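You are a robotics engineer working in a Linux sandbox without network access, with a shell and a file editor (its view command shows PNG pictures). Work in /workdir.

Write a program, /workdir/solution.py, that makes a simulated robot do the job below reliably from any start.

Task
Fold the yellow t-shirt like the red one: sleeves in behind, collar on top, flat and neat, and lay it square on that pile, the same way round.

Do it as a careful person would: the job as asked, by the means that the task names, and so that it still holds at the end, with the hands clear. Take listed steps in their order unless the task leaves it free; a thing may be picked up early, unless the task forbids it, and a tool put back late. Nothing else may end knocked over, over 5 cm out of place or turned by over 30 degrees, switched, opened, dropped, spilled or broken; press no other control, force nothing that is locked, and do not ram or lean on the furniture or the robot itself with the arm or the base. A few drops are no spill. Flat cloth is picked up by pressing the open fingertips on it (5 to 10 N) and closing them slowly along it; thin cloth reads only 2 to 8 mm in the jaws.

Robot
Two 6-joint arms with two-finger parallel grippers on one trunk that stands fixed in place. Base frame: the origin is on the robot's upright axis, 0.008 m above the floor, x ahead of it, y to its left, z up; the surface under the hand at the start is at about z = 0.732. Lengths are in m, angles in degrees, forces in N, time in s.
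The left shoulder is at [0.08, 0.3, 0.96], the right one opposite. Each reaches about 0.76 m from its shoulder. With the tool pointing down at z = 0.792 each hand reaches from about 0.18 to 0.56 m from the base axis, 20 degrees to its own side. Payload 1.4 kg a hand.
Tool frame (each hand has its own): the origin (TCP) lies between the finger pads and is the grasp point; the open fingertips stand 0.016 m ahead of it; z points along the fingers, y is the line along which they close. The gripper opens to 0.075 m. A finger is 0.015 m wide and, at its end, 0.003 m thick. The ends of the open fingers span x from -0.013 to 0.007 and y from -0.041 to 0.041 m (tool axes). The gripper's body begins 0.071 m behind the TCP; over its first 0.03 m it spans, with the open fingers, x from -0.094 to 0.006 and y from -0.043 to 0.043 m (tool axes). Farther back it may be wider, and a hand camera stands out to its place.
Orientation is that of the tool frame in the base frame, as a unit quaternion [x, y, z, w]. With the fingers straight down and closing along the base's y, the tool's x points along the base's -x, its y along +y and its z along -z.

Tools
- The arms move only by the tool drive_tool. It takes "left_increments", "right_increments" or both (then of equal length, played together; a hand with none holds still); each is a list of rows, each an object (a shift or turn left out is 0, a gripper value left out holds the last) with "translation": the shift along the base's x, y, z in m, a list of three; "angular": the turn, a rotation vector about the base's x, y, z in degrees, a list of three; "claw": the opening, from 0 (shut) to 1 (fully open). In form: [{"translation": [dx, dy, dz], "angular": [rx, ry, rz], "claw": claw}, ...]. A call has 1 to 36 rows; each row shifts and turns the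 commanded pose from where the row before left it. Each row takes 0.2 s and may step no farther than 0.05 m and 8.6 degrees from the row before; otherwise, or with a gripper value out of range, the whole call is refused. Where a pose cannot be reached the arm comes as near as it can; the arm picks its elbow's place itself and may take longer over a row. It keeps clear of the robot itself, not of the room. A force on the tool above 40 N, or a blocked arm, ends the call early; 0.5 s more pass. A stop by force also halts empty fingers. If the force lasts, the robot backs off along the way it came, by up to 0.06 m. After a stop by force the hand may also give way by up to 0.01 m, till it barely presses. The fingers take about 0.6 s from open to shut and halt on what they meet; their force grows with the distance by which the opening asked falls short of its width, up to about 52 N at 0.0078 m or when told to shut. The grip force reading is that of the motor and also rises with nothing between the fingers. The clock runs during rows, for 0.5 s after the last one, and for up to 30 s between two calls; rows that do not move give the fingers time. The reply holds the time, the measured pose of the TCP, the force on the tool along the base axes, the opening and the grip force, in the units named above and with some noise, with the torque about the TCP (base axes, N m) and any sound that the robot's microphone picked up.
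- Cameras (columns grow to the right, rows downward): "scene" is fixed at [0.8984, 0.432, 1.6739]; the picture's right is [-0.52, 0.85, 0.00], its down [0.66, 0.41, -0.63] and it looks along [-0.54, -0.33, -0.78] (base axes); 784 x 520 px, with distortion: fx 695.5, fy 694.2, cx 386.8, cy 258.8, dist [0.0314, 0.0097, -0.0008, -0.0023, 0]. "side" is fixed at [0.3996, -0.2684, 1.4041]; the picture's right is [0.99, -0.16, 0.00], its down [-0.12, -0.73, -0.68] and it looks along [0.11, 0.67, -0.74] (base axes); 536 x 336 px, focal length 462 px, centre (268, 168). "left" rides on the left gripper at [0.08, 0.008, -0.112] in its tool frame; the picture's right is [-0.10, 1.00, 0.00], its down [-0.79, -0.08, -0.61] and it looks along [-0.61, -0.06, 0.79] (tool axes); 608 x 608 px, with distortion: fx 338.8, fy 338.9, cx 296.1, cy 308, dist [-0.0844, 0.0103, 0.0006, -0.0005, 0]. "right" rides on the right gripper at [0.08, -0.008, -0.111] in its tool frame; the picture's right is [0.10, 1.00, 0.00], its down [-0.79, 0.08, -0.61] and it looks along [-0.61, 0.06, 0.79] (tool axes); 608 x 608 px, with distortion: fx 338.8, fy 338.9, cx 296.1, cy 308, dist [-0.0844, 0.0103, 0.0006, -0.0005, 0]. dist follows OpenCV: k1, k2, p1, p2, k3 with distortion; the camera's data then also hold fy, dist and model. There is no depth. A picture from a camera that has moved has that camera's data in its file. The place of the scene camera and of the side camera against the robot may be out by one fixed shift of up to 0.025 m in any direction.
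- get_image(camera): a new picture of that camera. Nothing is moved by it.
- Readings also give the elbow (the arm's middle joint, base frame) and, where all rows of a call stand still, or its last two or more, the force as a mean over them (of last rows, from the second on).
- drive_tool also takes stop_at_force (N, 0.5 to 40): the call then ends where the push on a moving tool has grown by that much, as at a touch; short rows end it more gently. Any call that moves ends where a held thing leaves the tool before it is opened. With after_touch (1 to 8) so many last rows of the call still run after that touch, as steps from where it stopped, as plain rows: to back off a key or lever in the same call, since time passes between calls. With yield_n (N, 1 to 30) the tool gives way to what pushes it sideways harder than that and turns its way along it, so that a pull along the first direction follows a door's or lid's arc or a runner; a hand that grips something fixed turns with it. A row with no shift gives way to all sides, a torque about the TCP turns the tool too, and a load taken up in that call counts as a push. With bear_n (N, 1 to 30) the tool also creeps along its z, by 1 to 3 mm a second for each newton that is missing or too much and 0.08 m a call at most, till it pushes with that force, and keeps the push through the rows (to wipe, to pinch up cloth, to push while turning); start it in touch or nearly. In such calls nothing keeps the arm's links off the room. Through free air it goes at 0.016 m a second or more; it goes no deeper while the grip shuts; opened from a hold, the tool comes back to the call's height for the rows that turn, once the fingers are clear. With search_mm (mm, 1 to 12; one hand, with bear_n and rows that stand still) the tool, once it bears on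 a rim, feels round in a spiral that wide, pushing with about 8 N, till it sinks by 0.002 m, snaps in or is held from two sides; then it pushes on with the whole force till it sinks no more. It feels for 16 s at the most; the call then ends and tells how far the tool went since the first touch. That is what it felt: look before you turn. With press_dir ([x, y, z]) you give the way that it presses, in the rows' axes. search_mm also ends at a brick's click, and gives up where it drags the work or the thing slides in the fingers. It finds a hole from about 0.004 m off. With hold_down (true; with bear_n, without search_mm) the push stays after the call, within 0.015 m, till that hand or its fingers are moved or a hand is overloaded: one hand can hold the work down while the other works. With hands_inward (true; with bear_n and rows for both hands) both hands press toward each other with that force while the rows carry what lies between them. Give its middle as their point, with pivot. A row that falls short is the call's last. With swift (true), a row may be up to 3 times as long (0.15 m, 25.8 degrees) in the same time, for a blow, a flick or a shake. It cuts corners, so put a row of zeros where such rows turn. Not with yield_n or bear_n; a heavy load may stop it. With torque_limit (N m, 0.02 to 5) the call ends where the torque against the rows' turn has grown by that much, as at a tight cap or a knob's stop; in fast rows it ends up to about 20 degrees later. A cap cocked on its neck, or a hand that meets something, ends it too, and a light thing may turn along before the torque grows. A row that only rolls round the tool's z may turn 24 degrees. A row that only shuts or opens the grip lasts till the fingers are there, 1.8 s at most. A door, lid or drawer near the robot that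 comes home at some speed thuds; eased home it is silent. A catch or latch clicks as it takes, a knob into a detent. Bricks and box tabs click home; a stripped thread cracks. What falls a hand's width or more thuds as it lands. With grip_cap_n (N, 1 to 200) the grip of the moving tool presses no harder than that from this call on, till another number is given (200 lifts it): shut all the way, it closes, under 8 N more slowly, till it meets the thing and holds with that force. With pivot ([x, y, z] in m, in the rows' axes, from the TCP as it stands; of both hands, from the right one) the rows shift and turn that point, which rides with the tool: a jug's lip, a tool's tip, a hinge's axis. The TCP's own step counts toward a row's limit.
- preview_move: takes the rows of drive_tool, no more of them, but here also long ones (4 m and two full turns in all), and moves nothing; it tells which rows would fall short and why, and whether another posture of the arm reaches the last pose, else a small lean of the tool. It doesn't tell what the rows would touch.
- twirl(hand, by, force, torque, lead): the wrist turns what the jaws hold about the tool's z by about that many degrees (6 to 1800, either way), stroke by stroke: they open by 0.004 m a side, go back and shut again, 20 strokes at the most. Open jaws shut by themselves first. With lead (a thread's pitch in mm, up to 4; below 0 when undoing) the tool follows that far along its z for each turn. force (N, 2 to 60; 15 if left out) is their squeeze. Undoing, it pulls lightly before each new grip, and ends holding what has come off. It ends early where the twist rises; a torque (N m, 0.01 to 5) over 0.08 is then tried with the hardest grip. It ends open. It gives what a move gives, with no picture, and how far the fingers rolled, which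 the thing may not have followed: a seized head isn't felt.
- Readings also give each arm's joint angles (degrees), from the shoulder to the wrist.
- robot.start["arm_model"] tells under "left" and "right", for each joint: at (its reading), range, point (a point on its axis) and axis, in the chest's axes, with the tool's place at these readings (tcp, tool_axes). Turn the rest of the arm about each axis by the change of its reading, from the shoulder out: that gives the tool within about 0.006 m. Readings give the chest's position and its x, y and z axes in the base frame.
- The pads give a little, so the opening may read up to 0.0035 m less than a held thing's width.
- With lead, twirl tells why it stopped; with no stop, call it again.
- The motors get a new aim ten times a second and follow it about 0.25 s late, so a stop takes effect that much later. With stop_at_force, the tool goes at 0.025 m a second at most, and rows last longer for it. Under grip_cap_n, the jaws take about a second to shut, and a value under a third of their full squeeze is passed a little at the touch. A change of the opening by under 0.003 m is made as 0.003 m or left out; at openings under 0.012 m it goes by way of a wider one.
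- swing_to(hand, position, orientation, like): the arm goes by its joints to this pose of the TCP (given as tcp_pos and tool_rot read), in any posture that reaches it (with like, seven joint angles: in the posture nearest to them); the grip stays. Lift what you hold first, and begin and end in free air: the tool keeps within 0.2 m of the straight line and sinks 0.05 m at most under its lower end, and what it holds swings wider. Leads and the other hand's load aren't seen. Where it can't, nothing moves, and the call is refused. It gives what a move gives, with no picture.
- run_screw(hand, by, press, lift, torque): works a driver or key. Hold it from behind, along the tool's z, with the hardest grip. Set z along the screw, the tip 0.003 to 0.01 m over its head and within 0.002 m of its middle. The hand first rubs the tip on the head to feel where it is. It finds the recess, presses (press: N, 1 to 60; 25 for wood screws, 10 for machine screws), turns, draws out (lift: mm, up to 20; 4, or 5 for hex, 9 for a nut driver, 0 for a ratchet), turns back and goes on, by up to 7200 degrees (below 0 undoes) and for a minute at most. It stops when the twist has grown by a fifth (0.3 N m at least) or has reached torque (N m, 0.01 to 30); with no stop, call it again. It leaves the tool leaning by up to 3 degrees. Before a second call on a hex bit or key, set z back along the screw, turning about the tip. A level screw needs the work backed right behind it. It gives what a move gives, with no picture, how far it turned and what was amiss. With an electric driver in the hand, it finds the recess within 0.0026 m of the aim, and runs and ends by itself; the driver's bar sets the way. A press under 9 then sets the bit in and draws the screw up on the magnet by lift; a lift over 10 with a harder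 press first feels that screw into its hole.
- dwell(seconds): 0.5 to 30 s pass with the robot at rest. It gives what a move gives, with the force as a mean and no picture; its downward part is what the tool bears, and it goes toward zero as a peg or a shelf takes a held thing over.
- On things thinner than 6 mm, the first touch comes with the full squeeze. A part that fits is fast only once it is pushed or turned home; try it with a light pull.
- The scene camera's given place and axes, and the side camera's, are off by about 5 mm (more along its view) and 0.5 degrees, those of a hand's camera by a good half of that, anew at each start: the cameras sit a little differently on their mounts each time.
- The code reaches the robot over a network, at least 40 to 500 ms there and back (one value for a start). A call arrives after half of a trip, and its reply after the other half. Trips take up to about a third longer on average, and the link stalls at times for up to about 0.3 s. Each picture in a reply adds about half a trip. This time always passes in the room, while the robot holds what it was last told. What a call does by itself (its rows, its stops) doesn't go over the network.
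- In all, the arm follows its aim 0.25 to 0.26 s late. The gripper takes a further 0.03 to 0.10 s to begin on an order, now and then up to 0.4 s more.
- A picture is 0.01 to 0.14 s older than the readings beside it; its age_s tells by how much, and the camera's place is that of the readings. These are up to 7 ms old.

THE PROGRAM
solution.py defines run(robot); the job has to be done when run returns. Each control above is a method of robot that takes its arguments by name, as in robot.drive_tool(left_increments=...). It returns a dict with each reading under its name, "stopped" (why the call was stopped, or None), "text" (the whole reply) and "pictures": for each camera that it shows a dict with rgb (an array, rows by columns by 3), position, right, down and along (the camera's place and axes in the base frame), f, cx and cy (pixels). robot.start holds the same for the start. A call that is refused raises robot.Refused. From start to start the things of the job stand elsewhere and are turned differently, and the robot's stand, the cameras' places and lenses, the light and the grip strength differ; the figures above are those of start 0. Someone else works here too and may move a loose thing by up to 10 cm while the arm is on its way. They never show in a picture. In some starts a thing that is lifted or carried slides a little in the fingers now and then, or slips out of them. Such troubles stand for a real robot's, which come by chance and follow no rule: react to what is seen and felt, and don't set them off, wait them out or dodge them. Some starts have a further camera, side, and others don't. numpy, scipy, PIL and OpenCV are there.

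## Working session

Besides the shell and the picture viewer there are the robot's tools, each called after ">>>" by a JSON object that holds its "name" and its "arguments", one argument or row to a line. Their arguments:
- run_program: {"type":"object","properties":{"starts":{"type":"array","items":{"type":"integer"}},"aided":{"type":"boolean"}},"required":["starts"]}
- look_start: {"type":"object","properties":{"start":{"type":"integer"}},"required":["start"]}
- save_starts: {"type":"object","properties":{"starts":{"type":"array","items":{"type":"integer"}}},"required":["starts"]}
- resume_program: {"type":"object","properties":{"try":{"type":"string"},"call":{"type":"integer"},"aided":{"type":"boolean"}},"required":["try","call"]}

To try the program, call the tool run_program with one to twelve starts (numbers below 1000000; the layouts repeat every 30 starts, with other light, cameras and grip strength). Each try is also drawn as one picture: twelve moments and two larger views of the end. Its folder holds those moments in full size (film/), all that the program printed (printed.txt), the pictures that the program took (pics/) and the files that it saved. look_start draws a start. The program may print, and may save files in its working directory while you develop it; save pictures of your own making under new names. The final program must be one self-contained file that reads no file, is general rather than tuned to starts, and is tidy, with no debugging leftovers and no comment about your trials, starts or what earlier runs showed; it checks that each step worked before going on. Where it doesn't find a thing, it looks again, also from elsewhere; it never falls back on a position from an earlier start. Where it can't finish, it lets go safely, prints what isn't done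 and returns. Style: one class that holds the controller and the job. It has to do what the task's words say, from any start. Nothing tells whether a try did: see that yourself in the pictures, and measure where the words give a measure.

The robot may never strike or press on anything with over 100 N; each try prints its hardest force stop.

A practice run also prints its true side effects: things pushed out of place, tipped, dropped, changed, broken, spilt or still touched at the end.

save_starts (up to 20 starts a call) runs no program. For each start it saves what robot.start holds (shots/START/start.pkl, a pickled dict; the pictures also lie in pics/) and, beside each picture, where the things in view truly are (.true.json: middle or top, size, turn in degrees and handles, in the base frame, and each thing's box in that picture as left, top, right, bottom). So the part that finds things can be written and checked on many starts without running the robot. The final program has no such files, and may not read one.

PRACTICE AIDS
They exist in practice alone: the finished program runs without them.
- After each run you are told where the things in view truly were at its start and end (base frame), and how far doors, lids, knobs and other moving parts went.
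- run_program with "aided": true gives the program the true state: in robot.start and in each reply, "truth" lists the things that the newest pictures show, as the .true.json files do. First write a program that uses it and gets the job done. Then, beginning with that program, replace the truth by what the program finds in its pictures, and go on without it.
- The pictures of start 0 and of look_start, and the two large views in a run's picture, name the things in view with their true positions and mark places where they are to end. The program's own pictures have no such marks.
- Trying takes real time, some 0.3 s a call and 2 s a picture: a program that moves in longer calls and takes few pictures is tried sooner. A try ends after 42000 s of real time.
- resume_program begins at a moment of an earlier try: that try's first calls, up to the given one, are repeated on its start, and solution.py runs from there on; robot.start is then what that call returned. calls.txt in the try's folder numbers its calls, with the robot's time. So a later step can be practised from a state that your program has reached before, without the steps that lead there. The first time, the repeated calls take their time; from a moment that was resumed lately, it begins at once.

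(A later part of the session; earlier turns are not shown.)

View /workdir/runs/078_start5006/film.png

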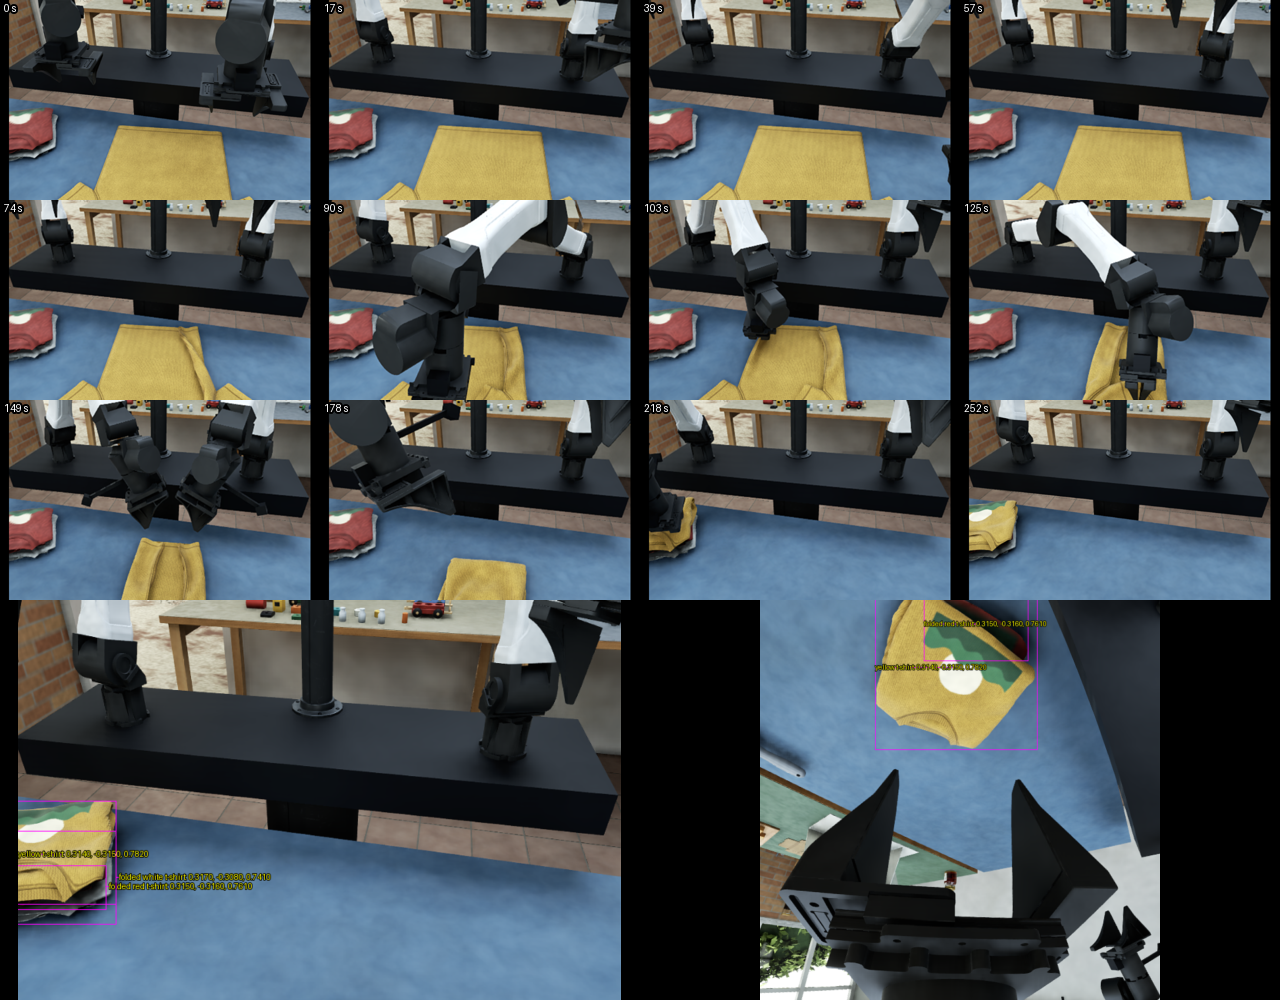

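>>> {"name": "run_program", "arguments": {
  "starts": [5012,5013,5014,5015,5016,5017,5018,5019,5020,5021,5022,5023]
}}

```text
start 5012: the program ran to its end; ended at 276 s after 145 calls; force stops 0; side effects: none; picture: runs/079_start5012/film.png
truly, at the start (base frame, m): yellow t-shirt middle [0.448, 0.079, 0.74], its own corners (two of the hem, then the upper outer ends) [[0.253, -0.084, 0.739], [0.234, 0.217, 0.74], [0.535, 0.315, 0.74], [0.563, -0.144, 0.74]], the middle of its top edge [0.628, 0.09, 0.739], 100% lying open; folded red t-shirt middle [0.545, -0.316, 0.768], turned -116.0 degrees; folded white t-shirt middle [0.546, -0.311, 0.747], turned -119.0 degrees
truly, at the end (base frame, m): yellow t-shirt middle [0.535, -0.314, 0.79], its own corners (two of the hem, then the upper outer ends) [[0.615, -0.328, 0.782], [0.598, -0.358, 0.779], [0.577, -0.3, 0.797], [0.547, -0.354, 0.793]], the middle of its top edge [0.628, -0.352, 0.78], 29% lying open; folded red t-shirt middle [0.545, -0.316, 0.768], turned -116.0 degrees; folded white t-shirt middle [0.546, -0.311, 0.747], turned -119.0 degrees

start 5013: the program ran to its end; ended at 319 s after 156 calls; force stops 0; side effects: none; picture: runs/079_start5013/film.png
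truly, at the start (base frame, m): yellow t-shirt middle [0.438, 0.042, 0.743], its own corners (two of the hem, then the upper outer ends) [[0.209, -0.067, 0.742], [0.265, 0.229, 0.743], [0.581, 0.25, 0.743], [0.495, -0.203, 0.743]], the middle of its top edge [0.616, 0.009, 0.742], 100% lying open; folded red t-shirt middle [0.35, -0.381, 0.771], turned -87.0 degrees; folded white t-shirt middle [0.355, -0.373, 0.75], turned -90.0 degrees
truly, at the end (base frame, m): yellow t-shirt middle [0.34, -0.378, 0.792], its own corners (two of the hem, then the upper outer ends) [[0.439, -0.351, 0.786], [0.43, -0.423, 0.783], [0.381, -0.347, 0.797], [0.349, -0.413, 0.798]], the middle of its top edge [0.436, -0.374, 0.787], 28% lying open; folded red t-shirt middle [0.35, -0.381, 0.771], turned -87.0 degrees; folded white t-shirt middle [0.355, -0.373, 0.75], turned -90.0 degrees

start 5014: the program ran to its end; ended at 255 s after 145 calls; force stops 0; side effects: none; picture: runs/079_start5014/film.png
truly, at the start (base frame, m): yellow t-shirt middle [0.422, 0.039, 0.736], its own corners (two of the hem, then the upper outer ends) [[0.243, -0.141, 0.736], [0.197, 0.157, 0.736], [0.487, 0.282, 0.737], [0.558, -0.173, 0.737]], the middle of its top edge [0.6, 0.067, 0.736], 100% lying open; folded red t-shirt middle [0.391, -0.372, 0.764], turned -114.0 degrees; folded white t-shirt middle [0.392, -0.368, 0.744], turned -117.0 degrees
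truly, at the end (base frame, m): yellow t-shirt middle [0.381, -0.368, 0.787], its own corners (two of the hem, then the upper outer ends) [[0.464, -0.386, 0.778], [0.426, -0.462, 0.776], [0.418, -0.353, 0.792], [0.394, -0.391, 0.788]], the middle of its top edge [0.468, -0.416, 0.776], 30% lying open; folded red t-shirt middle [0.391, -0.372, 0.764], turned -114.0 degrees; folded white t-shirt middle [0.392, -0.368, 0.744], turned -117.0 degrees

start 5015: the program ran to its end; ended at 304 s after 145 calls; force stops 0; side effects: none; picture: runs/079_start5015/film.png
truly, at the start (base frame, m): yellow t-shirt middle [0.411, 0.12, 0.737], its own corners (two of the hem, then the upper outer ends) [[0.239, -0.066, 0.737], [0.182, 0.229, 0.738], [0.467, 0.365, 0.738], [0.554, -0.087, 0.738]], the middle of its top edge [0.588, 0.154, 0.737], 100% lying open; folded red t-shirt middle [0.386, -0.381, 0.766], turned -58.0 degrees; folded white t-shirt middle [0.386, -0.374, 0.745], turned -61.0 degrees
truly, at the end (base frame, m): yellow t-shirt middle [0.384, -0.385, 0.787], its own corners (two of the hem, then the upper outer ends) [[0.448, -0.319, 0.782], [0.49, -0.398, 0.777], [0.401, -0.343, 0.789], [0.415, -0.408, 0.789]], the middle of its top edge [0.466, -0.326, 0.778], 29% lying open; folded red t-shirt middle [0.386, -0.381, 0.766], turned -58.0 degrees; folded white t-shirt middle [0.386, -0.374, 0.745], turned -61.0 degrees

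start 5016: the program ran to its end; ended at 254 s after 136 calls; force stops 0; side effects: none; picture: runs/079_start5016/film.png
truly, at the start (base frame, m): yellow t-shirt middle [0.469, -0.093, 0.736], its own corners (two of the hem, then the upper outer ends) [[0.236, -0.195, 0.736], [0.303, 0.099, 0.736], [0.619, 0.109, 0.737], [0.517, -0.34, 0.737]], the middle of its top edge [0.645, -0.133, 0.736], 100% lying open; folded red t-shirt middle [0.344, -0.508, 0.764], turned -122.0 degrees; folded white t-shirt middle [0.346, -0.507, 0.744], turned -124.0 degrees
truly, at the end (base frame, m): yellow t-shirt middle [0.33, -0.506, 0.787], its own corners (two of the hem, then the upper outer ends) [[0.421, -0.531, 0.78], [0.367, -0.571, 0.784], [0.36, -0.49, 0.788], [0.331, -0.552, 0.792]], the middle of its top edge [0.418, -0.559, 0.776], 29% lying open; folded red t-shirt middle [0.344, -0.508, 0.764], turned -122.0 degrees; folded white t-shirt middle [0.346, -0.507, 0.744], turned -124.0 degrees

start 5017: the program ran to its end; ended at 391 s after 158 calls; force stops 0; side effects: none; picture: runs/079_start5017/film.png
truly, at the start (base frame, m): yellow t-shirt middle [0.487, 0.092, 0.744], its own corners (two of the hem, then the upper outer ends) [[0.252, -0.005, 0.744], [0.325, 0.287, 0.744], [0.641, 0.29, 0.745], [0.529, -0.156, 0.745]], the middle of its top edge [0.662, 0.048, 0.744], 100% lying open; folded red t-shirt middle [0.506, -0.295, 0.772], turned -48.0 degrees; folded white t-shirt middle [0.505, -0.292, 0.752], turned -51.0 degrees
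truly, at the end (base frame, m): yellow t-shirt middle [0.489, -0.303, 0.794], its own corners (two of the hem, then the upper outer ends) [[0.531, -0.221, 0.79], [0.539, -0.258, 0.784], [0.488, -0.255, 0.796], [0.527, -0.31, 0.797]], the middle of its top edge [0.563, -0.233, 0.784], 28% lying open; folded red t-shirt middle [0.506, -0.295, 0.772], turned -48.0 degrees; folded white t-shirt middle [0.505, -0.292, 0.752], turned -51.0 degrees

start 5018: the program ran to its end; ended at 265 s after 145 calls; force stops 0; side effects: none; picture: runs/079_start5018/film.png
truly, at the start (base frame, m): yellow t-shirt middle [0.432, -0.118, 0.735], its own corners (two of the hem, then the upper outer ends) [[0.189, -0.195, 0.735], [0.286, 0.091, 0.736], [0.601, 0.068, 0.736], [0.454, -0.368, 0.736]], the middle of its top edge [0.602, -0.175, 0.735], 100% lying open; folded red t-shirt middle [0.431, -0.512, 0.764], turned -61.0 degrees; folded white t-shirt middle [0.43, -0.509, 0.743], turned -63.0 degrees
truly, at the end (base frame, m): yellow t-shirt middle [0.421, -0.507, 0.785], its own corners (two of the hem, then the upper outer ends) [[0.483, -0.43, 0.781], [0.519, -0.509, 0.784], [0.43, -0.484, 0.783], [0.454, -0.528, 0.787]], the middle of its top edge [0.505, -0.455, 0.78], 29% lying open; folded red t-shirt middle [0.431, -0.512, 0.764], turned -61.0 degrees; folded white t-shirt middle [0.43, -0.509, 0.743], turned -63.0 degrees

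start 5019: the program ran to its end; ended at 258 s after 145 calls; force stops 0; side effects: none; picture: runs/079_start5019/film.png
truly, at the start (base frame, m): yellow t-shirt middle [0.411, 0.087, 0.744], its own corners (two of the hem, then the upper outer ends) [[0.181, -0.022, 0.743], [0.239, 0.274, 0.744], [0.554, 0.293, 0.744], [0.466, -0.159, 0.744]], the middle of its top edge [0.588, 0.052, 0.743], 100% lying open; folded red t-shirt middle [0.404, -0.373, 0.772], turned -91.0 degrees; folded white t-shirt middle [0.41, -0.368, 0.751], turned -94.0 degrees
truly, at the end (base frame, m): yellow t-shirt middle [0.395, -0.367, 0.794], its own corners (two of the hem, then the upper outer ends) [[0.487, -0.346, 0.793], [0.443, -0.372, 0.783], [0.427, -0.336, 0.796], [0.403, -0.413, 0.801]], the middle of its top edge [0.495, -0.372, 0.788], 28% lying open; folded red t-shirt middle [0.404, -0.373, 0.772], turned -91.0 degrees; folded white t-shirt middle [0.41, -0.368, 0.751], turned -94.0 degrees

start 5020: the program ran to its end; ended at 312 s after 136 calls; force stops 0; side effects: none; picture: runs/079_start5020/film.png
truly, at the start (base frame, m): yellow t-shirt middle [0.483, -0.016, 0.733], its own corners (two of the hem, then the upper outer ends) [[0.273, -0.16, 0.733], [0.284, 0.141, 0.733], [0.592, 0.211, 0.734], [0.577, -0.249, 0.734]], the middle of its top edge [0.663, -0.022, 0.733], 100% lying open; folded red t-shirt middle [0.503, -0.448, 0.761], turned -56.0 degrees; folded white t-shirt middle [0.503, -0.446, 0.741], turned -59.0 degrees
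truly, at the end (base frame, m): yellow t-shirt middle [0.494, -0.445, 0.783], its own corners (two of the hem, then the upper outer ends) [[0.548, -0.364, 0.778], [0.591, -0.442, 0.773], [0.5, -0.4, 0.785], [0.534, -0.465, 0.792]], the middle of its top edge [0.582, -0.39, 0.773], 30% lying open; folded red t-shirt middle [0.504, -0.448, 0.761], turned -56.0 degrees; folded white t-shirt middle [0.503, -0.446, 0.741], turned -59.0 degrees

start 5021: the program ran to its end; ended at 245 s after 136 calls; force stops 0; side effects: none; picture: runs/079_start5021/film.png
truly, at the start (base frame, m): yellow t-shirt middle [0.494, -0.082, 0.749], its own corners (two of the hem, then the upper outer ends) [[0.286, -0.227, 0.748], [0.293, 0.074, 0.749], [0.601, 0.146, 0.749], [0.59, -0.314, 0.749]], the middle of its top edge [0.675, -0.086, 0.748], 100% lying open; folded red t-shirt middle [0.366, -0.484, 0.777], turned -60.0 degrees; folded white t-shirt middle [0.366, -0.478, 0.756], turned -63.0 degrees
truly, at the end (base frame, m): yellow t-shirt middle [0.356, -0.49, 0.799], its own corners (two of the hem, then the upper outer ends) [[0.426, -0.426, 0.792], [0.451, -0.494, 0.802], [0.372, -0.46, 0.8], [0.388, -0.515, 0.802]], the middle of its top edge [0.44, -0.441, 0.79], 28% lying open; folded red t-shirt middle [0.365, -0.484, 0.777], turned -60.0 degrees; folded white t-shirt middle [0.366, -0.478, 0.756], turned -63.0 degrees

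start 5022: the program ran to its end; ended at 255 s after 145 calls; force stops 0; side effects: none; picture: runs/079_start5022/film.png
truly, at the start (base frame, m): yellow t-shirt middle [0.398, 0.018, 0.738], its own corners (two of the hem, then the upper outer ends) [[0.203, -0.145, 0.737], [0.184, 0.156, 0.738], [0.485, 0.254, 0.739], [0.513, -0.205, 0.739]], the middle of its top edge [0.578, 0.029, 0.737], 100% lying open; folded red t-shirt middle [0.271, -0.335, 0.766], turned -95.0 degrees; folded white t-shirt middle [0.276, -0.33, 0.746], turned -97.0 degrees
truly, at the end (base frame, m): yellow t-shirt middle [0.265, -0.339, 0.787], its own corners (two of the hem, then the upper outer ends) [[0.361, -0.315, 0.785], [0.341, -0.398, 0.787], [0.292, -0.306, 0.789], [0.282, -0.379, 0.782]], the middle of its top edge [0.364, -0.343, 0.782], 30% lying open; folded red t-shirt middle [0.27, -0.335, 0.766], turned -95.0 degrees; folded white t-shirt middle [0.276, -0.33, 0.746], turned -97.0 degrees

start 5023: the program ran to its end; ended at 271 s after 156 calls; force stops 0; side effects: none; picture: runs/079_start5023/film.png
truly, at the start (base frame, m): yellow t-shirt middle [0.408, 0.089, 0.751], its own corners (two of the hem, then the upper outer ends) [[0.206, -0.065, 0.75], [0.2, 0.236, 0.751], [0.505, 0.321, 0.751], [0.514, -0.139, 0.751]], the middle of its top edge [0.588, 0.093, 0.75], 100% lying open; folded red t-shirt middle [0.493, -0.323, 0.779], turned -116.0 degrees; folded white t-shirt middle [0.494, -0.319, 0.758], turned -119.0 degrees
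truly, at the end (base frame, m): yellow t-shirt middle [0.48, -0.324, 0.801], its own corners (two of the hem, then the upper outer ends) [[0.564, -0.342, 0.797], [0.536, -0.372, 0.791], [0.52, -0.306, 0.804], [0.48, -0.378, 0.804]], the middle of its top edge [0.573, -0.359, 0.791], 28% lying open; folded red t-shirt middle [0.493, -0.323, 0.779], turned -116.0 degrees; folded white t-shirt middle [0.494, -0.319, 0.758], turned -119.0 degrees
```

```bash
cd /workdir && python3 ev.py 079; cat runs/079_*/printed.txt
```

```text
5012 off [ 2 -1] yaw 1 size [199 183] edges [-1  3  3  1] worst size/edge [3 3] 
5013 off [0 4] yaw -5 size [191 181] edges [ 3 -2  0  8] worst size/edge [8 8] 
5014 off [-1  0] yaw -3 size [188 189] edges [ 0 -7  6  9] worst size/edge [11  9] 
5015 off [ 4 -2] yaw 1 size [196 190] edges [-6  3  7  2] worst size/edge [10  7] 
5016 off [-2 -4] yaw 3 size [199 182] edges [-1  0  8 -4] worst size/edge [2 8] 
5017 off [-9 10] yaw -0 size [202 179] edges [ 11  -8 -10   9] worst size/edge [ 3 11] 
5018 off [ 4 13] yaw -0 size [202 180] edges [ -3   5 -12  13] worst size/edge [ 3 13] 
5019 off [2 5] yaw -2 size [195 180] edges [-1  1 -6  6] worst size/edge [4 6] 
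5020 off [ 2 10] yaw -3 size [198 183] edges [ 2 -1 -7 12] worst size/edge [ 3 12] 
5021 off [-6 -1] yaw 2 size [199 181] edges [ 4 -4  4 -1] worst size/edge [1 4] 
5022 off [ 5 -7] yaw -1 size [194 189] edges [-6  3 10 -2] worst size/edge [ 9 10] 
5023 off [-2 -3] yaw 1 size [201 174] edges [ 3  0  1 -6] worst size/edge [6 6] 
```

View /workdir/pics/m.png

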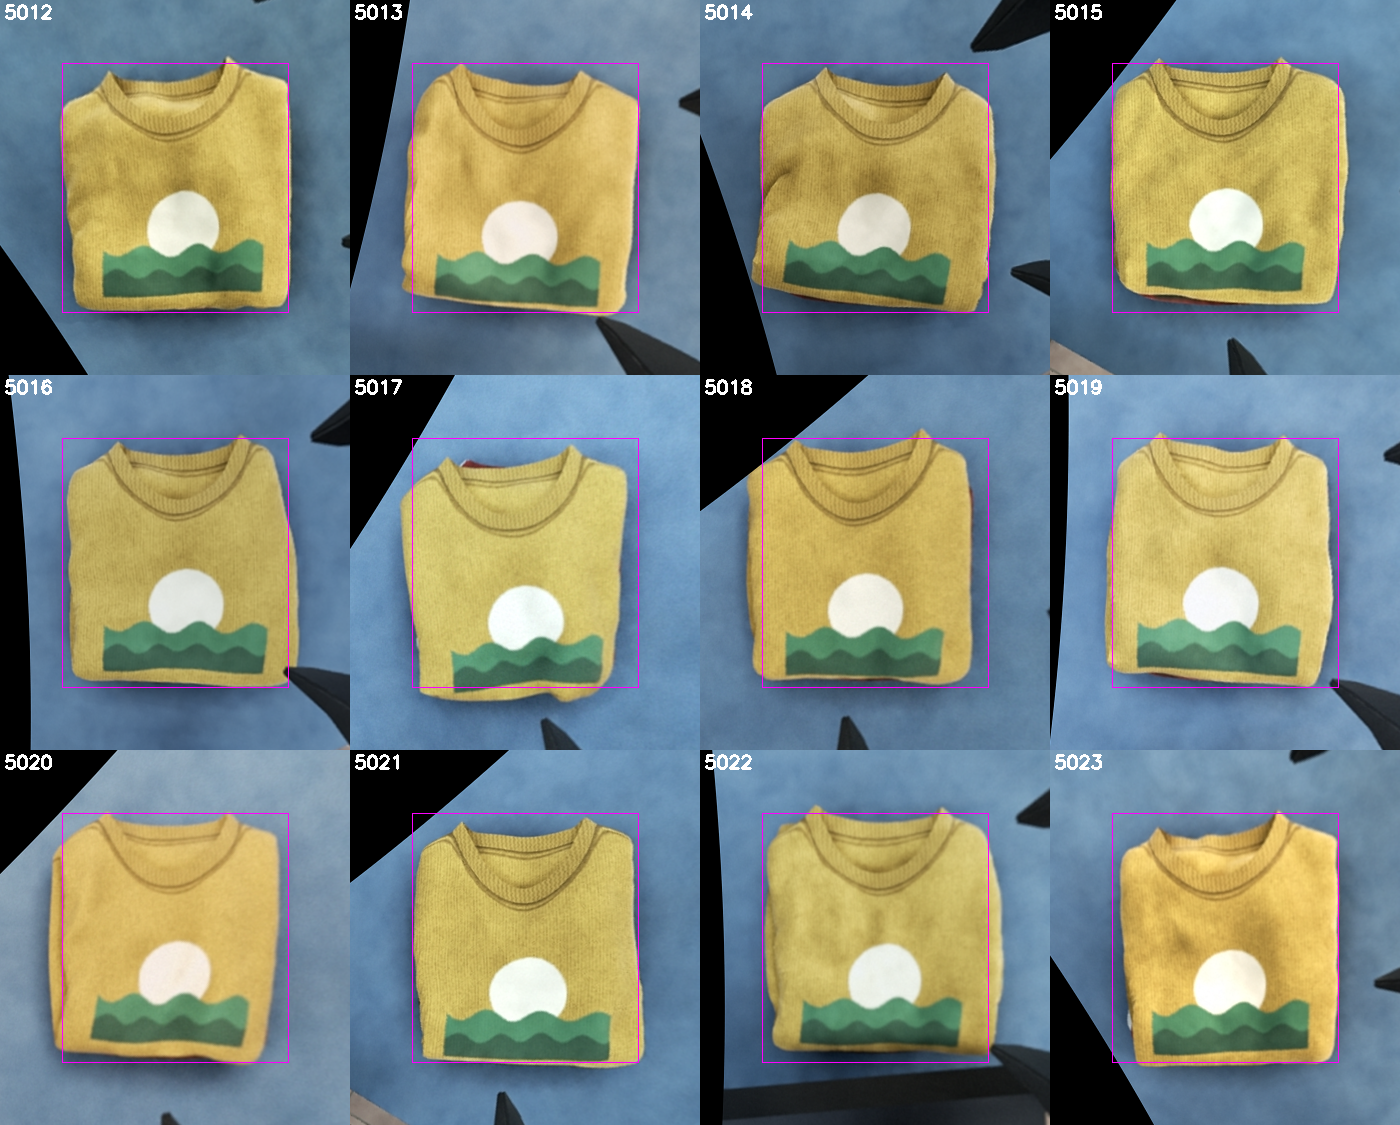

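View /workdir/runs/079_start5017/film.png

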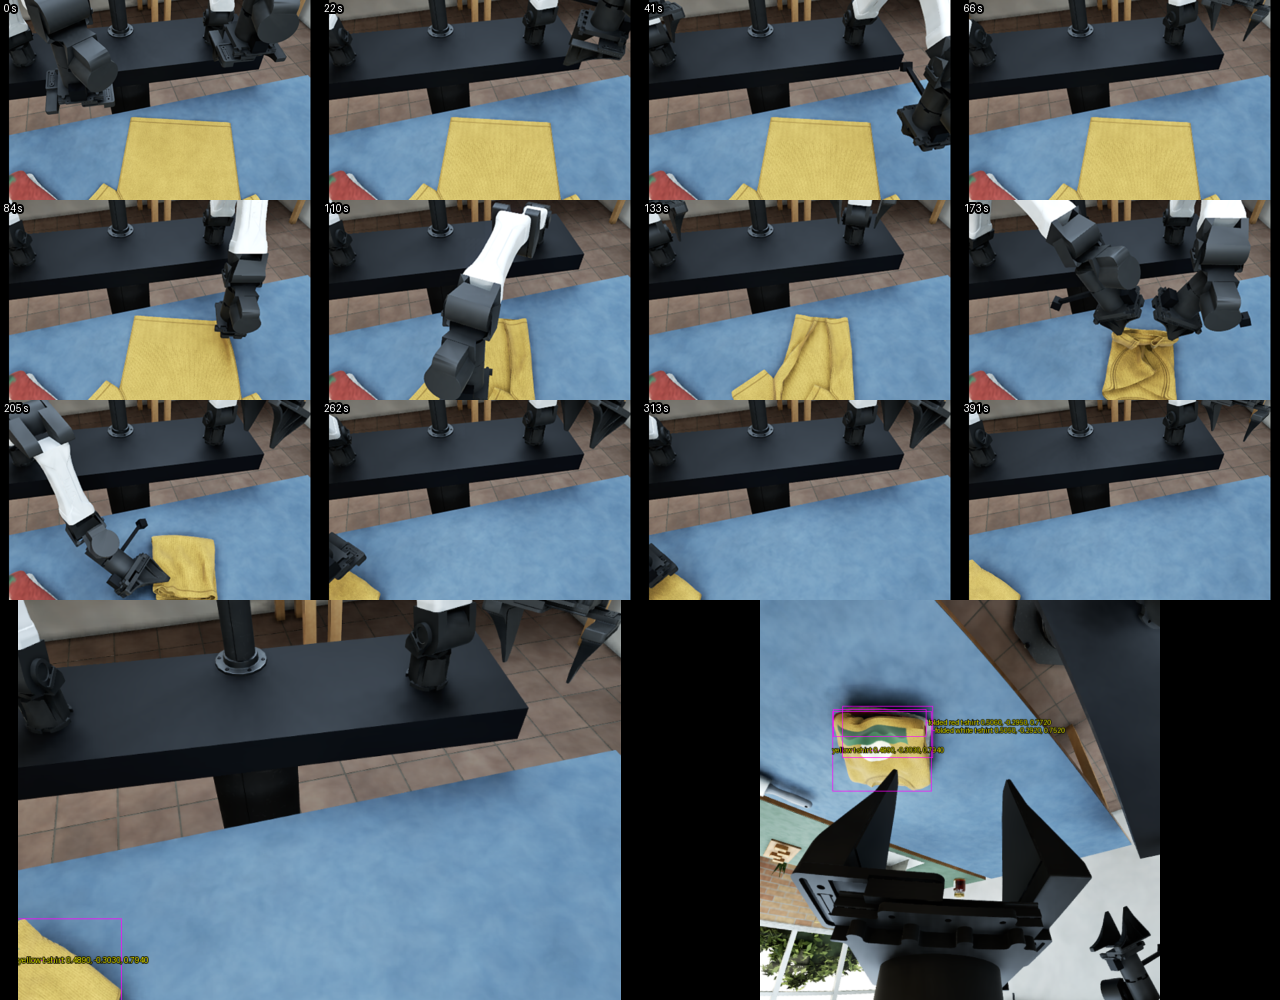

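>>> {"name": "run_program", "arguments": {
  "starts": [5024,5025,5026,5027,5028,5029,5030,5031,5032,5033,5034,5035]
}}

```text
start 5024: the program ran to its end; ended at 284 s after 136 calls; force stops 0; side effects: none; picture: runs/080_start5024/film.png
truly, at the start (base frame, m): yellow t-shirt middle [0.476, 0.041, 0.734], its own corners (two of the hem, then the upper outer ends) [[0.286, -0.129, 0.734], [0.257, 0.171, 0.735], [0.554, 0.28, 0.735], [0.599, -0.178, 0.735]], the middle of its top edge [0.655, 0.058, 0.734], 100% lying open; folded red t-shirt middle [0.457, -0.337, 0.763], turned -71.0 degrees; folded white t-shirt middle [0.46, -0.327, 0.742], turned -73.0 degrees
truly, at the end (base frame, m): yellow t-shirt middle [0.459, -0.336, 0.784], its own corners (two of the hem, then the upper outer ends) [[0.54, -0.295, 0.781], [0.555, -0.357, 0.777], [0.476, -0.296, 0.786], [0.488, -0.365, 0.786]], the middle of its top edge [0.549, -0.309, 0.78], 27% lying open; folded red t-shirt middle [0.457, -0.337, 0.763], turned -71.0 degrees; folded white t-shirt middle [0.46, -0.327, 0.742], turned -73.0 degrees

start 5025: the program ran to its end; ended at 249 s after 136 calls; force stops 0; side effects: none; picture: runs/080_start5025/film.png
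truly, at the start (base frame, m): yellow t-shirt middle [0.512, 0.019, 0.745], its own corners (two of the hem, then the upper outer ends) [[0.324, -0.152, 0.744], [0.293, 0.147, 0.745], [0.589, 0.258, 0.746], [0.637, -0.2, 0.746]], the middle of its top edge [0.692, 0.037, 0.744], 100% lying open; folded red t-shirt middle [0.354, -0.411, 0.773], turned -115.0 degrees; folded white t-shirt middle [0.358, -0.409, 0.752], turned -118.0 degrees
truly, at the end (base frame, m): yellow t-shirt middle [0.345, -0.409, 0.794], its own corners (two of the hem, then the upper outer ends) [[0.435, -0.419, 0.791], [0.386, -0.51, 0.784], [0.39, -0.385, 0.798], [0.356, -0.443, 0.789]], the middle of its top edge [0.433, -0.457, 0.785], 30% lying open; folded red t-shirt middle [0.354, -0.411, 0.773], turned -115.0 degrees; folded white t-shirt middle [0.358, -0.409, 0.752], turned -118.0 degrees

start 5026: the program ran to its end; ended at 254 s after 136 calls; force stops 0; side effects: none; picture: runs/080_start5026/film.png
truly, at the start (base frame, m): yellow t-shirt middle [0.454, -0.002, 0.734], its own corners (two of the hem, then the upper outer ends) [[0.24, -0.14, 0.733], [0.259, 0.161, 0.734], [0.569, 0.222, 0.734], [0.541, -0.238, 0.734]], the middle of its top edge [0.634, -0.013, 0.733], 100% lying open
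truly, at the end (base frame, m): yellow t-shirt middle [0.459, -0.491, 0.783], its own corners (two of the hem, then the upper outer ends) [[0.517, -0.412, 0.776], [0.57, -0.5, 0.773], [0.465, -0.44, 0.785], [0.497, -0.509, 0.786]], the middle of its top edge [0.545, -0.44, 0.774], 28% lying open; folded red t-shirt middle [0.462, -0.488, 0.762], turned -56.0 degrees; folded white t-shirt middle [0.461, -0.486, 0.741], turned -58.0 degrees

start 5027: the program ran to its end; ended at 237 s after 136 calls; force stops 0; side effects: none; picture: runs/080_start5027/film.png
truly, at the start (base frame, m): yellow t-shirt middle [0.461, 0.063, 0.737], its own corners (two of the hem, then the upper outer ends) [[0.235, -0.052, 0.737], [0.284, 0.245, 0.737], [0.599, 0.274, 0.738], [0.523, -0.181, 0.738]], the middle of its top edge [0.639, 0.034, 0.737], 100% lying open; folded red t-shirt middle [0.42, -0.315, 0.765], turned -75.0 degrees; folded white t-shirt middle [0.423, -0.305, 0.745], turned -78.0 degrees
truly, at the end (base frame, m): yellow t-shirt middle [0.41, -0.314, 0.787], its own corners (two of the hem, then the upper outer ends) [[0.492, -0.255, 0.783], [0.459, -0.31, 0.777], [0.416, -0.269, 0.79], [0.443, -0.349, 0.793]], the middle of its top edge [0.507, -0.285, 0.778], 29% lying open; folded red t-shirt middle [0.42, -0.314, 0.765], turned -75.0 degrees; folded white t-shirt middle [0.423, -0.305, 0.745], turned -78.0 degrees

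start 5028: the program ran to its end; ended at 301 s after 156 calls; force stops 0; side effects: none; picture: runs/080_start5028/film.png
truly, at the start (base frame, m): yellow t-shirt middle [0.387, 0.123, 0.736], its own corners (two of the hem, then the upper outer ends) [[0.197, -0.046, 0.735], [0.169, 0.254, 0.736], [0.466, 0.362, 0.736], [0.509, -0.097, 0.736]], the middle of its top edge [0.566, 0.14, 0.735], 100% lying open; folded red t-shirt middle [0.268, -0.369, 0.764], turned -87.0 degrees; folded white t-shirt middle [0.274, -0.364, 0.743], turned -90.0 degrees
truly, at the end (base frame, m): yellow t-shirt middle [0.264, -0.366, 0.784], its own corners (two of the hem, then the upper outer ends) [[0.363, -0.33, 0.78], [0.343, -0.436, 0.78], [0.297, -0.334, 0.787], [0.283, -0.403, 0.779]], the middle of its top edge [0.36, -0.365, 0.778], 29% lying open; folded red t-shirt middle [0.268, -0.369, 0.764], turned -87.0 degrees; folded white t-shirt middle [0.274, -0.364, 0.743], turned -90.0 degrees

start 5029: the program ran to its end; ended at 243 s after 136 calls; force stops 0; side effects: none; picture: runs/080_start5029/film.png
truly, at the start (base frame, m): yellow t-shirt middle [0.468, -0.022, 0.742], its own corners (two of the hem, then the upper outer ends) [[0.253, -0.158, 0.742], [0.274, 0.142, 0.743], [0.585, 0.2, 0.743], [0.553, -0.259, 0.743]], the middle of its top edge [0.648, -0.035, 0.742], 100% lying open; folded red t-shirt middle [0.41, -0.453, 0.77], turned -74.0 degrees; folded white t-shirt middle [0.414, -0.443, 0.75], turned -77.0 degrees
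truly, at the end (base frame, m): yellow t-shirt middle [0.407, -0.463, 0.791], its own corners (two of the hem, then the upper outer ends) [[0.484, -0.417, 0.79], [0.5, -0.488, 0.795], [0.422, -0.416, 0.794], [0.439, -0.499, 0.793]], the middle of its top edge [0.501, -0.432, 0.784], 29% lying open; folded red t-shirt middle [0.41, -0.453, 0.77], turned -74.0 degrees; folded white t-shirt middle [0.414, -0.443, 0.75], turned -77.0 degrees

start 5030: the program ran to its end; ended at 258 s after 136 calls; force stops 0; side effects: none; picture: runs/080_start5030/film.png
truly, at the start (base frame, m): yellow t-shirt middle [0.456, -0.012, 0.734], its own corners (two of the hem, then the upper outer ends) [[0.242, -0.15, 0.734], [0.26, 0.15, 0.734], [0.57, 0.212, 0.735], [0.543, -0.248, 0.735]], the middle of its top edge [0.636, -0.023, 0.734], 100% lying open; folded red t-shirt middle [0.339, -0.415, 0.762], turned -120.0 degrees; folded white t-shirt middle [0.342, -0.413, 0.742], turned -123.0 degrees
truly, at the end (base frame, m): yellow t-shirt middle [0.325, -0.419, 0.784], its own corners (two of the hem, then the upper outer ends) [[0.404, -0.439, 0.78], [0.382, -0.49, 0.782], [0.358, -0.416, 0.786], [0.331, -0.461, 0.782]], the middle of its top edge [0.41, -0.467, 0.774], 28% lying open; folded red t-shirt middle [0.339, -0.415, 0.762], turned -120.0 degrees; folded white t-shirt middle [0.342, -0.413, 0.742], turned -123.0 degrees

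start 5031: the program ran to its end; ended at 254 s after 136 calls; force stops 0; side effects: none; picture: runs/080_start5031/film.png
truly, at the start (base frame, m): yellow t-shirt middle [0.529, 0.082, 0.749], its own corners (two of the hem, then the upper outer ends) [[0.367, -0.114, 0.748], [0.294, 0.178, 0.749], [0.571, 0.33, 0.749], [0.683, -0.117, 0.749]], the middle of its top edge [0.704, 0.126, 0.748], 100% lying open; folded red t-shirt middle [0.444, -0.383, 0.777], turned -69.0 degrees; folded white t-shirt middle [0.447, -0.372, 0.756], turned -72.0 degrees
truly, at the end (base frame, m): yellow t-shirt middle [0.441, -0.386, 0.798], its own corners (two of the hem, then the upper outer ends) [[0.518, -0.327, 0.794], [0.529, -0.4, 0.799], [0.475, -0.362, 0.799], [0.477, -0.409, 0.802]], the middle of its top edge [0.531, -0.348, 0.79], 28% lying open; folded red t-shirt middle [0.444, -0.383, 0.777], turned -69.0 degrees; folded white t-shirt middle [0.447, -0.372, 0.756], turned -72.0 degrees

start 5032: the program ran to its end; ended at 299 s after 136 calls; force stops 0; side effects: none; picture: runs/080_start5032/film.png
truly, at the start (base frame, m): yellow t-shirt middle [0.503, 0.035, 0.739], its own corners (two of the hem, then the upper outer ends) [[0.324, -0.145, 0.739], [0.277, 0.152, 0.74], [0.567, 0.279, 0.74], [0.639, -0.176, 0.74]], the middle of its top edge [0.681, 0.064, 0.739], 100% lying open; folded red t-shirt middle [0.541, -0.352, 0.768], turned -102.0 degrees; folded white t-shirt middle [0.545, -0.349, 0.747], turned -104.0 degrees
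truly, at the end (base frame, m): yellow t-shirt middle [0.535, -0.362, 0.79], its own corners (two of the hem, then the upper outer ends) [[0.621, -0.352, 0.779], [0.608, -0.447, 0.782], [0.58, -0.34, 0.801], [0.544, -0.387, 0.785]], the middle of its top edge [0.631, -0.381, 0.779], 29% lying open; folded red t-shirt middle [0.541, -0.352, 0.768], turned -102.0 degrees; folded white t-shirt middle [0.545, -0.349, 0.747], turned -104.0 degrees

start 5033: the program ran to its end; ended at 356 s after 158 calls; force stops 0; side effects: none; picture: runs/080_start5033/film.png
truly, at the start (base frame, m): yellow t-shirt middle [0.535, -0.083, 0.74], its own corners (two of the hem, then the upper outer ends) [[0.327, -0.229, 0.74], [0.333, 0.072, 0.74], [0.641, 0.145, 0.741], [0.631, -0.315, 0.741]], the middle of its top edge [0.715, -0.087, 0.74], 100% lying open; folded red t-shirt middle [0.44, -0.476, 0.768], turned -99.0 degrees; folded white t-shirt middle [0.446, -0.472, 0.748], turned -101.0 degrees
truly, at the end (base frame, m): yellow t-shirt middle [0.427, -0.476, 0.79], its own corners (two of the hem, then the upper outer ends) [[0.524, -0.448, 0.785], [0.5, -0.541, 0.792], [0.463, -0.466, 0.789], [0.437, -0.497, 0.79]], the middle of its top edge [0.523, -0.497, 0.78], 28% lying open; folded red t-shirt middle [0.44, -0.476, 0.768], turned -99.0 degrees; folded white t-shirt middle [0.446, -0.472, 0.748], turned -101.0 degrees

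start 5034: the program ran to its end; ended at 261 s after 145 calls; force stops 0; side effects: none; picture: runs/080_start5034/film.png
truly, at the start (base frame, m): yellow t-shirt middle [0.379, 0.011, 0.741], its own corners (two of the hem, then the upper outer ends) [[0.179, -0.147, 0.741], [0.169, 0.154, 0.742], [0.472, 0.244, 0.742], [0.488, -0.216, 0.742]], the middle of its top edge [0.559, 0.017, 0.741], 100% lying open; folded red t-shirt middle [0.347, -0.402, 0.77], turned -121.0 degrees; folded white t-shirt middle [0.349, -0.398, 0.749], turned -124.0 degrees
truly, at the end (base frame, m): yellow t-shirt middle [0.336, -0.399, 0.791], its own corners (two of the hem, then the upper outer ends) [[0.433, -0.414, 0.786], [0.372, -0.492, 0.791], [0.382, -0.378, 0.794], [0.323, -0.437, 0.79]], the middle of its top edge [0.419, -0.455, 0.781], 28% lying open; folded red t-shirt middle [0.348, -0.402, 0.77], turned -121.0 degrees; folded white t-shirt middle [0.349, -0.398, 0.749], turned -124.0 degrees

start 5035: the program ran to its end; ended at 257 s after 145 calls; force stops 0; side effects: none; picture: runs/080_start5035/film.png
truly, at the start (base frame, m): yellow t-shirt middle [0.625, -0.015, 0.739], its own corners (two of the hem, then the upper outer ends) [[0.371, -0.016, 0.738], [0.548, 0.227, 0.739], [0.842, 0.111, 0.739], [0.571, -0.261, 0.739]], the middle of its top edge [0.77, -0.121, 0.738], 100% lying open; folded red t-shirt middle [0.282, -0.273, 0.767], turned -134.0 degrees; folded white t-shirt middle [0.291, -0.273, 0.746], turned -137.0 degrees
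truly, at the end (base frame, m): yellow t-shirt middle [0.277, -0.272, 0.791], its own corners (two of the hem, then the upper outer ends) [[0.38, -0.291, 0.781], [0.331, -0.307, 0.779], [0.328, -0.26, 0.796], [0.255, -0.305, 0.79]], the middle of its top edge [0.356, -0.336, 0.778], 27% lying open; folded red t-shirt middle [0.282, -0.272, 0.767], turned -134.0 degrees; folded white t-shirt middle [0.291, -0.273, 0.746], turned -137.0 degrees; lint roller middle [0.403, -0.639, 0.762], turned -138.0 degrees
```

```bash
cd /workdir && python3 ev.py 080; cat runs/080_*/printed.txt; cmp solution.py runs/080_start5035/solution.py && cmp solution.py final_078.py && echo same; grep -n "open(\|pickle\|imwrite\|truth\|print(" solution.py; sed -n 1,6p runs/080_start5033/calls.txt | cut -c1-220; sed -n 60,160p runs/080_start5033/calls.txt | cut -c1-110
```

```text
5024 off [12 -2] yaw -3 size [190 184] edges [-13  10   5   0] worst size/edge [ 9 13] 
5025 off [-1 -3] yaw -0 size [197 188] edges [ 0 -2  7  1] worst size/edge [8 7] 
5026 off [5 0] yaw -3 size [193 184] edges [-5 -1  4  2] worst size/edge [6 5] 
5027 off [4 3] yaw 2 size [197 186] edges [-2  3  3  6] worst size/edge [6 6] 
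5028 off [0 1] yaw -4 size [193 195] edges [2 1 6 8] worst size/edge [15  8] 
5029 off [ 3 -9] yaw 1 size [194 183] edges [-5  1 10 -7] worst size/edge [ 5 10] 
5030 off [  0 -11] yaw 2 size [192 186] edges [-1 -2 14 -7] worst size/edge [ 7 14] 
5031 off [3 2] yaw -1 size [196 183] edges [-4  2 -2  3] worst size/edge [3 4] 
5032 off [ 4 -9] yaw 1 size [193 190] edges [-7  2 14 -4] worst size/edge [10 14] 
5033 off [-7  3] yaw 2 size [196 182] edges [ 3 -6 -1  4] worst size/edge [3 6] 
5034 off [-2 -2] yaw -0 size [197 183] edges [ 2 -3  3  0] worst size/edge [3 3] 
5035 off [3 0] yaw 8 size [205 181] edges [-5 13  6  2] worst size/edge [ 6 13] 
same
1148:            print(f"Not done: the shirt doesn't lie neatly folded on the pile ({trouble}).")
1 3.1 s drive_tool
2 4.5 s dwell
3 4.8 s get_image
4 5.3 s get_image
5 7.9 s drive_tool
6 9.2 s dwell
60 97.5 s get_image
61 99.6 s drive_tool
62 102.8 s drive_tool
63 104.2 s drive_tool
64 104.5 s get_image
65 108.7 s drive_tool
66 110.3 s drive_tool
67 111.7 s drive_tool
68 114.7 s drive_tool
69 116.0 s dwell
70 116.3 s get_image
71 116.8 s get_image
72 118.8 s drive_tool
73 122.0 s drive_tool
74 123.4 s drive_tool
75 123.7 s get_image
76 127.9 s drive_tool
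77 131.5 s drive_tool
78 133.5 s drive_tool
79 137.4 s drive_tool
80 138.7 s dwell
81 139.0 s get_image
82 139.4 s get_image
83 141.4 s drive_tool
84 144.0 s drive_tool
85 145.4 s drive_tool
86 145.7 s get_image
87 149.9 s drive_tool
88 152.3 s drive_tool
89 154.3 s drive_tool
90 156.8 s drive_tool
91 158.1 s dwell
92 158.3 s get_image
93 158.8 s get_image
94 160.8 s drive_tool
95 164.0 s drive_tool
96 165.4 s drive_tool
97 165.7 s get_image
98 169.9 s drive_tool
99 173.6 s drive_tool
100 175.9 s drive_tool
101 179.1 s drive_tool
102 180.4 s dwell
103 180.7 s get_image
104 181.2 s get_image
105 184.7 s drive_tool
106 186.1 s drive_tool
107 186.4 s get_image
108 186.9 s get_image
109 191.7 s drive_tool
110 196.5 s drive_tool
111 197.8 s dwell
112 198.1 s get_image
113 198.6 s get_image
114 201.4 s drive_tool
115 203.4 s drive_tool
116 205.9 s drive_tool
117 208.4 s drive_tool
118 214.1 s drive_tool
119 215.4 s dwell
120 215.7 s get_image
121 219.2 s drive_tool
122 220.5 s dwell
123 220.8 s get_image
124 224.5 s drive_tool
125 224.8 s get_image
126 230.4 s drive_tool
127 230.7 s get_image
128 234.2 s drive_tool
129 237.8 s drive_tool
130 241.0 s drive_tool
131 244.2 s drive_tool
132 249.1 s drive_tool
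133 250.4 s dwell
134 250.7 s get_image
135 255.0 s drive_tool
136 263.0 s drive_tool
137 271.1 s drive_tool
138 276.5 s drive_tool
139 278.3 s drive_tool
140 284.7 s drive_tool
141 288.9 s drive_tool
142 290.2 s dwell
143 290.4 s get_image
144 294.8 s drive_tool
145 302.9 s drive_tool
146 310.9 s drive_tool
147 316.3 s drive_tool
148 318.1 s drive_tool
149 326.2 s drive_tool
150 334.2 s drive_tool
151 339.6 s drive_tool
152 344.0 s drive_tool
153 345.3 s dwell
154 345.6 s get_image
155 346.8 s drive_tool
156 347.8 s drive_tool
157 350.2 s drive_tool
158 355.8 s drive_tool
```

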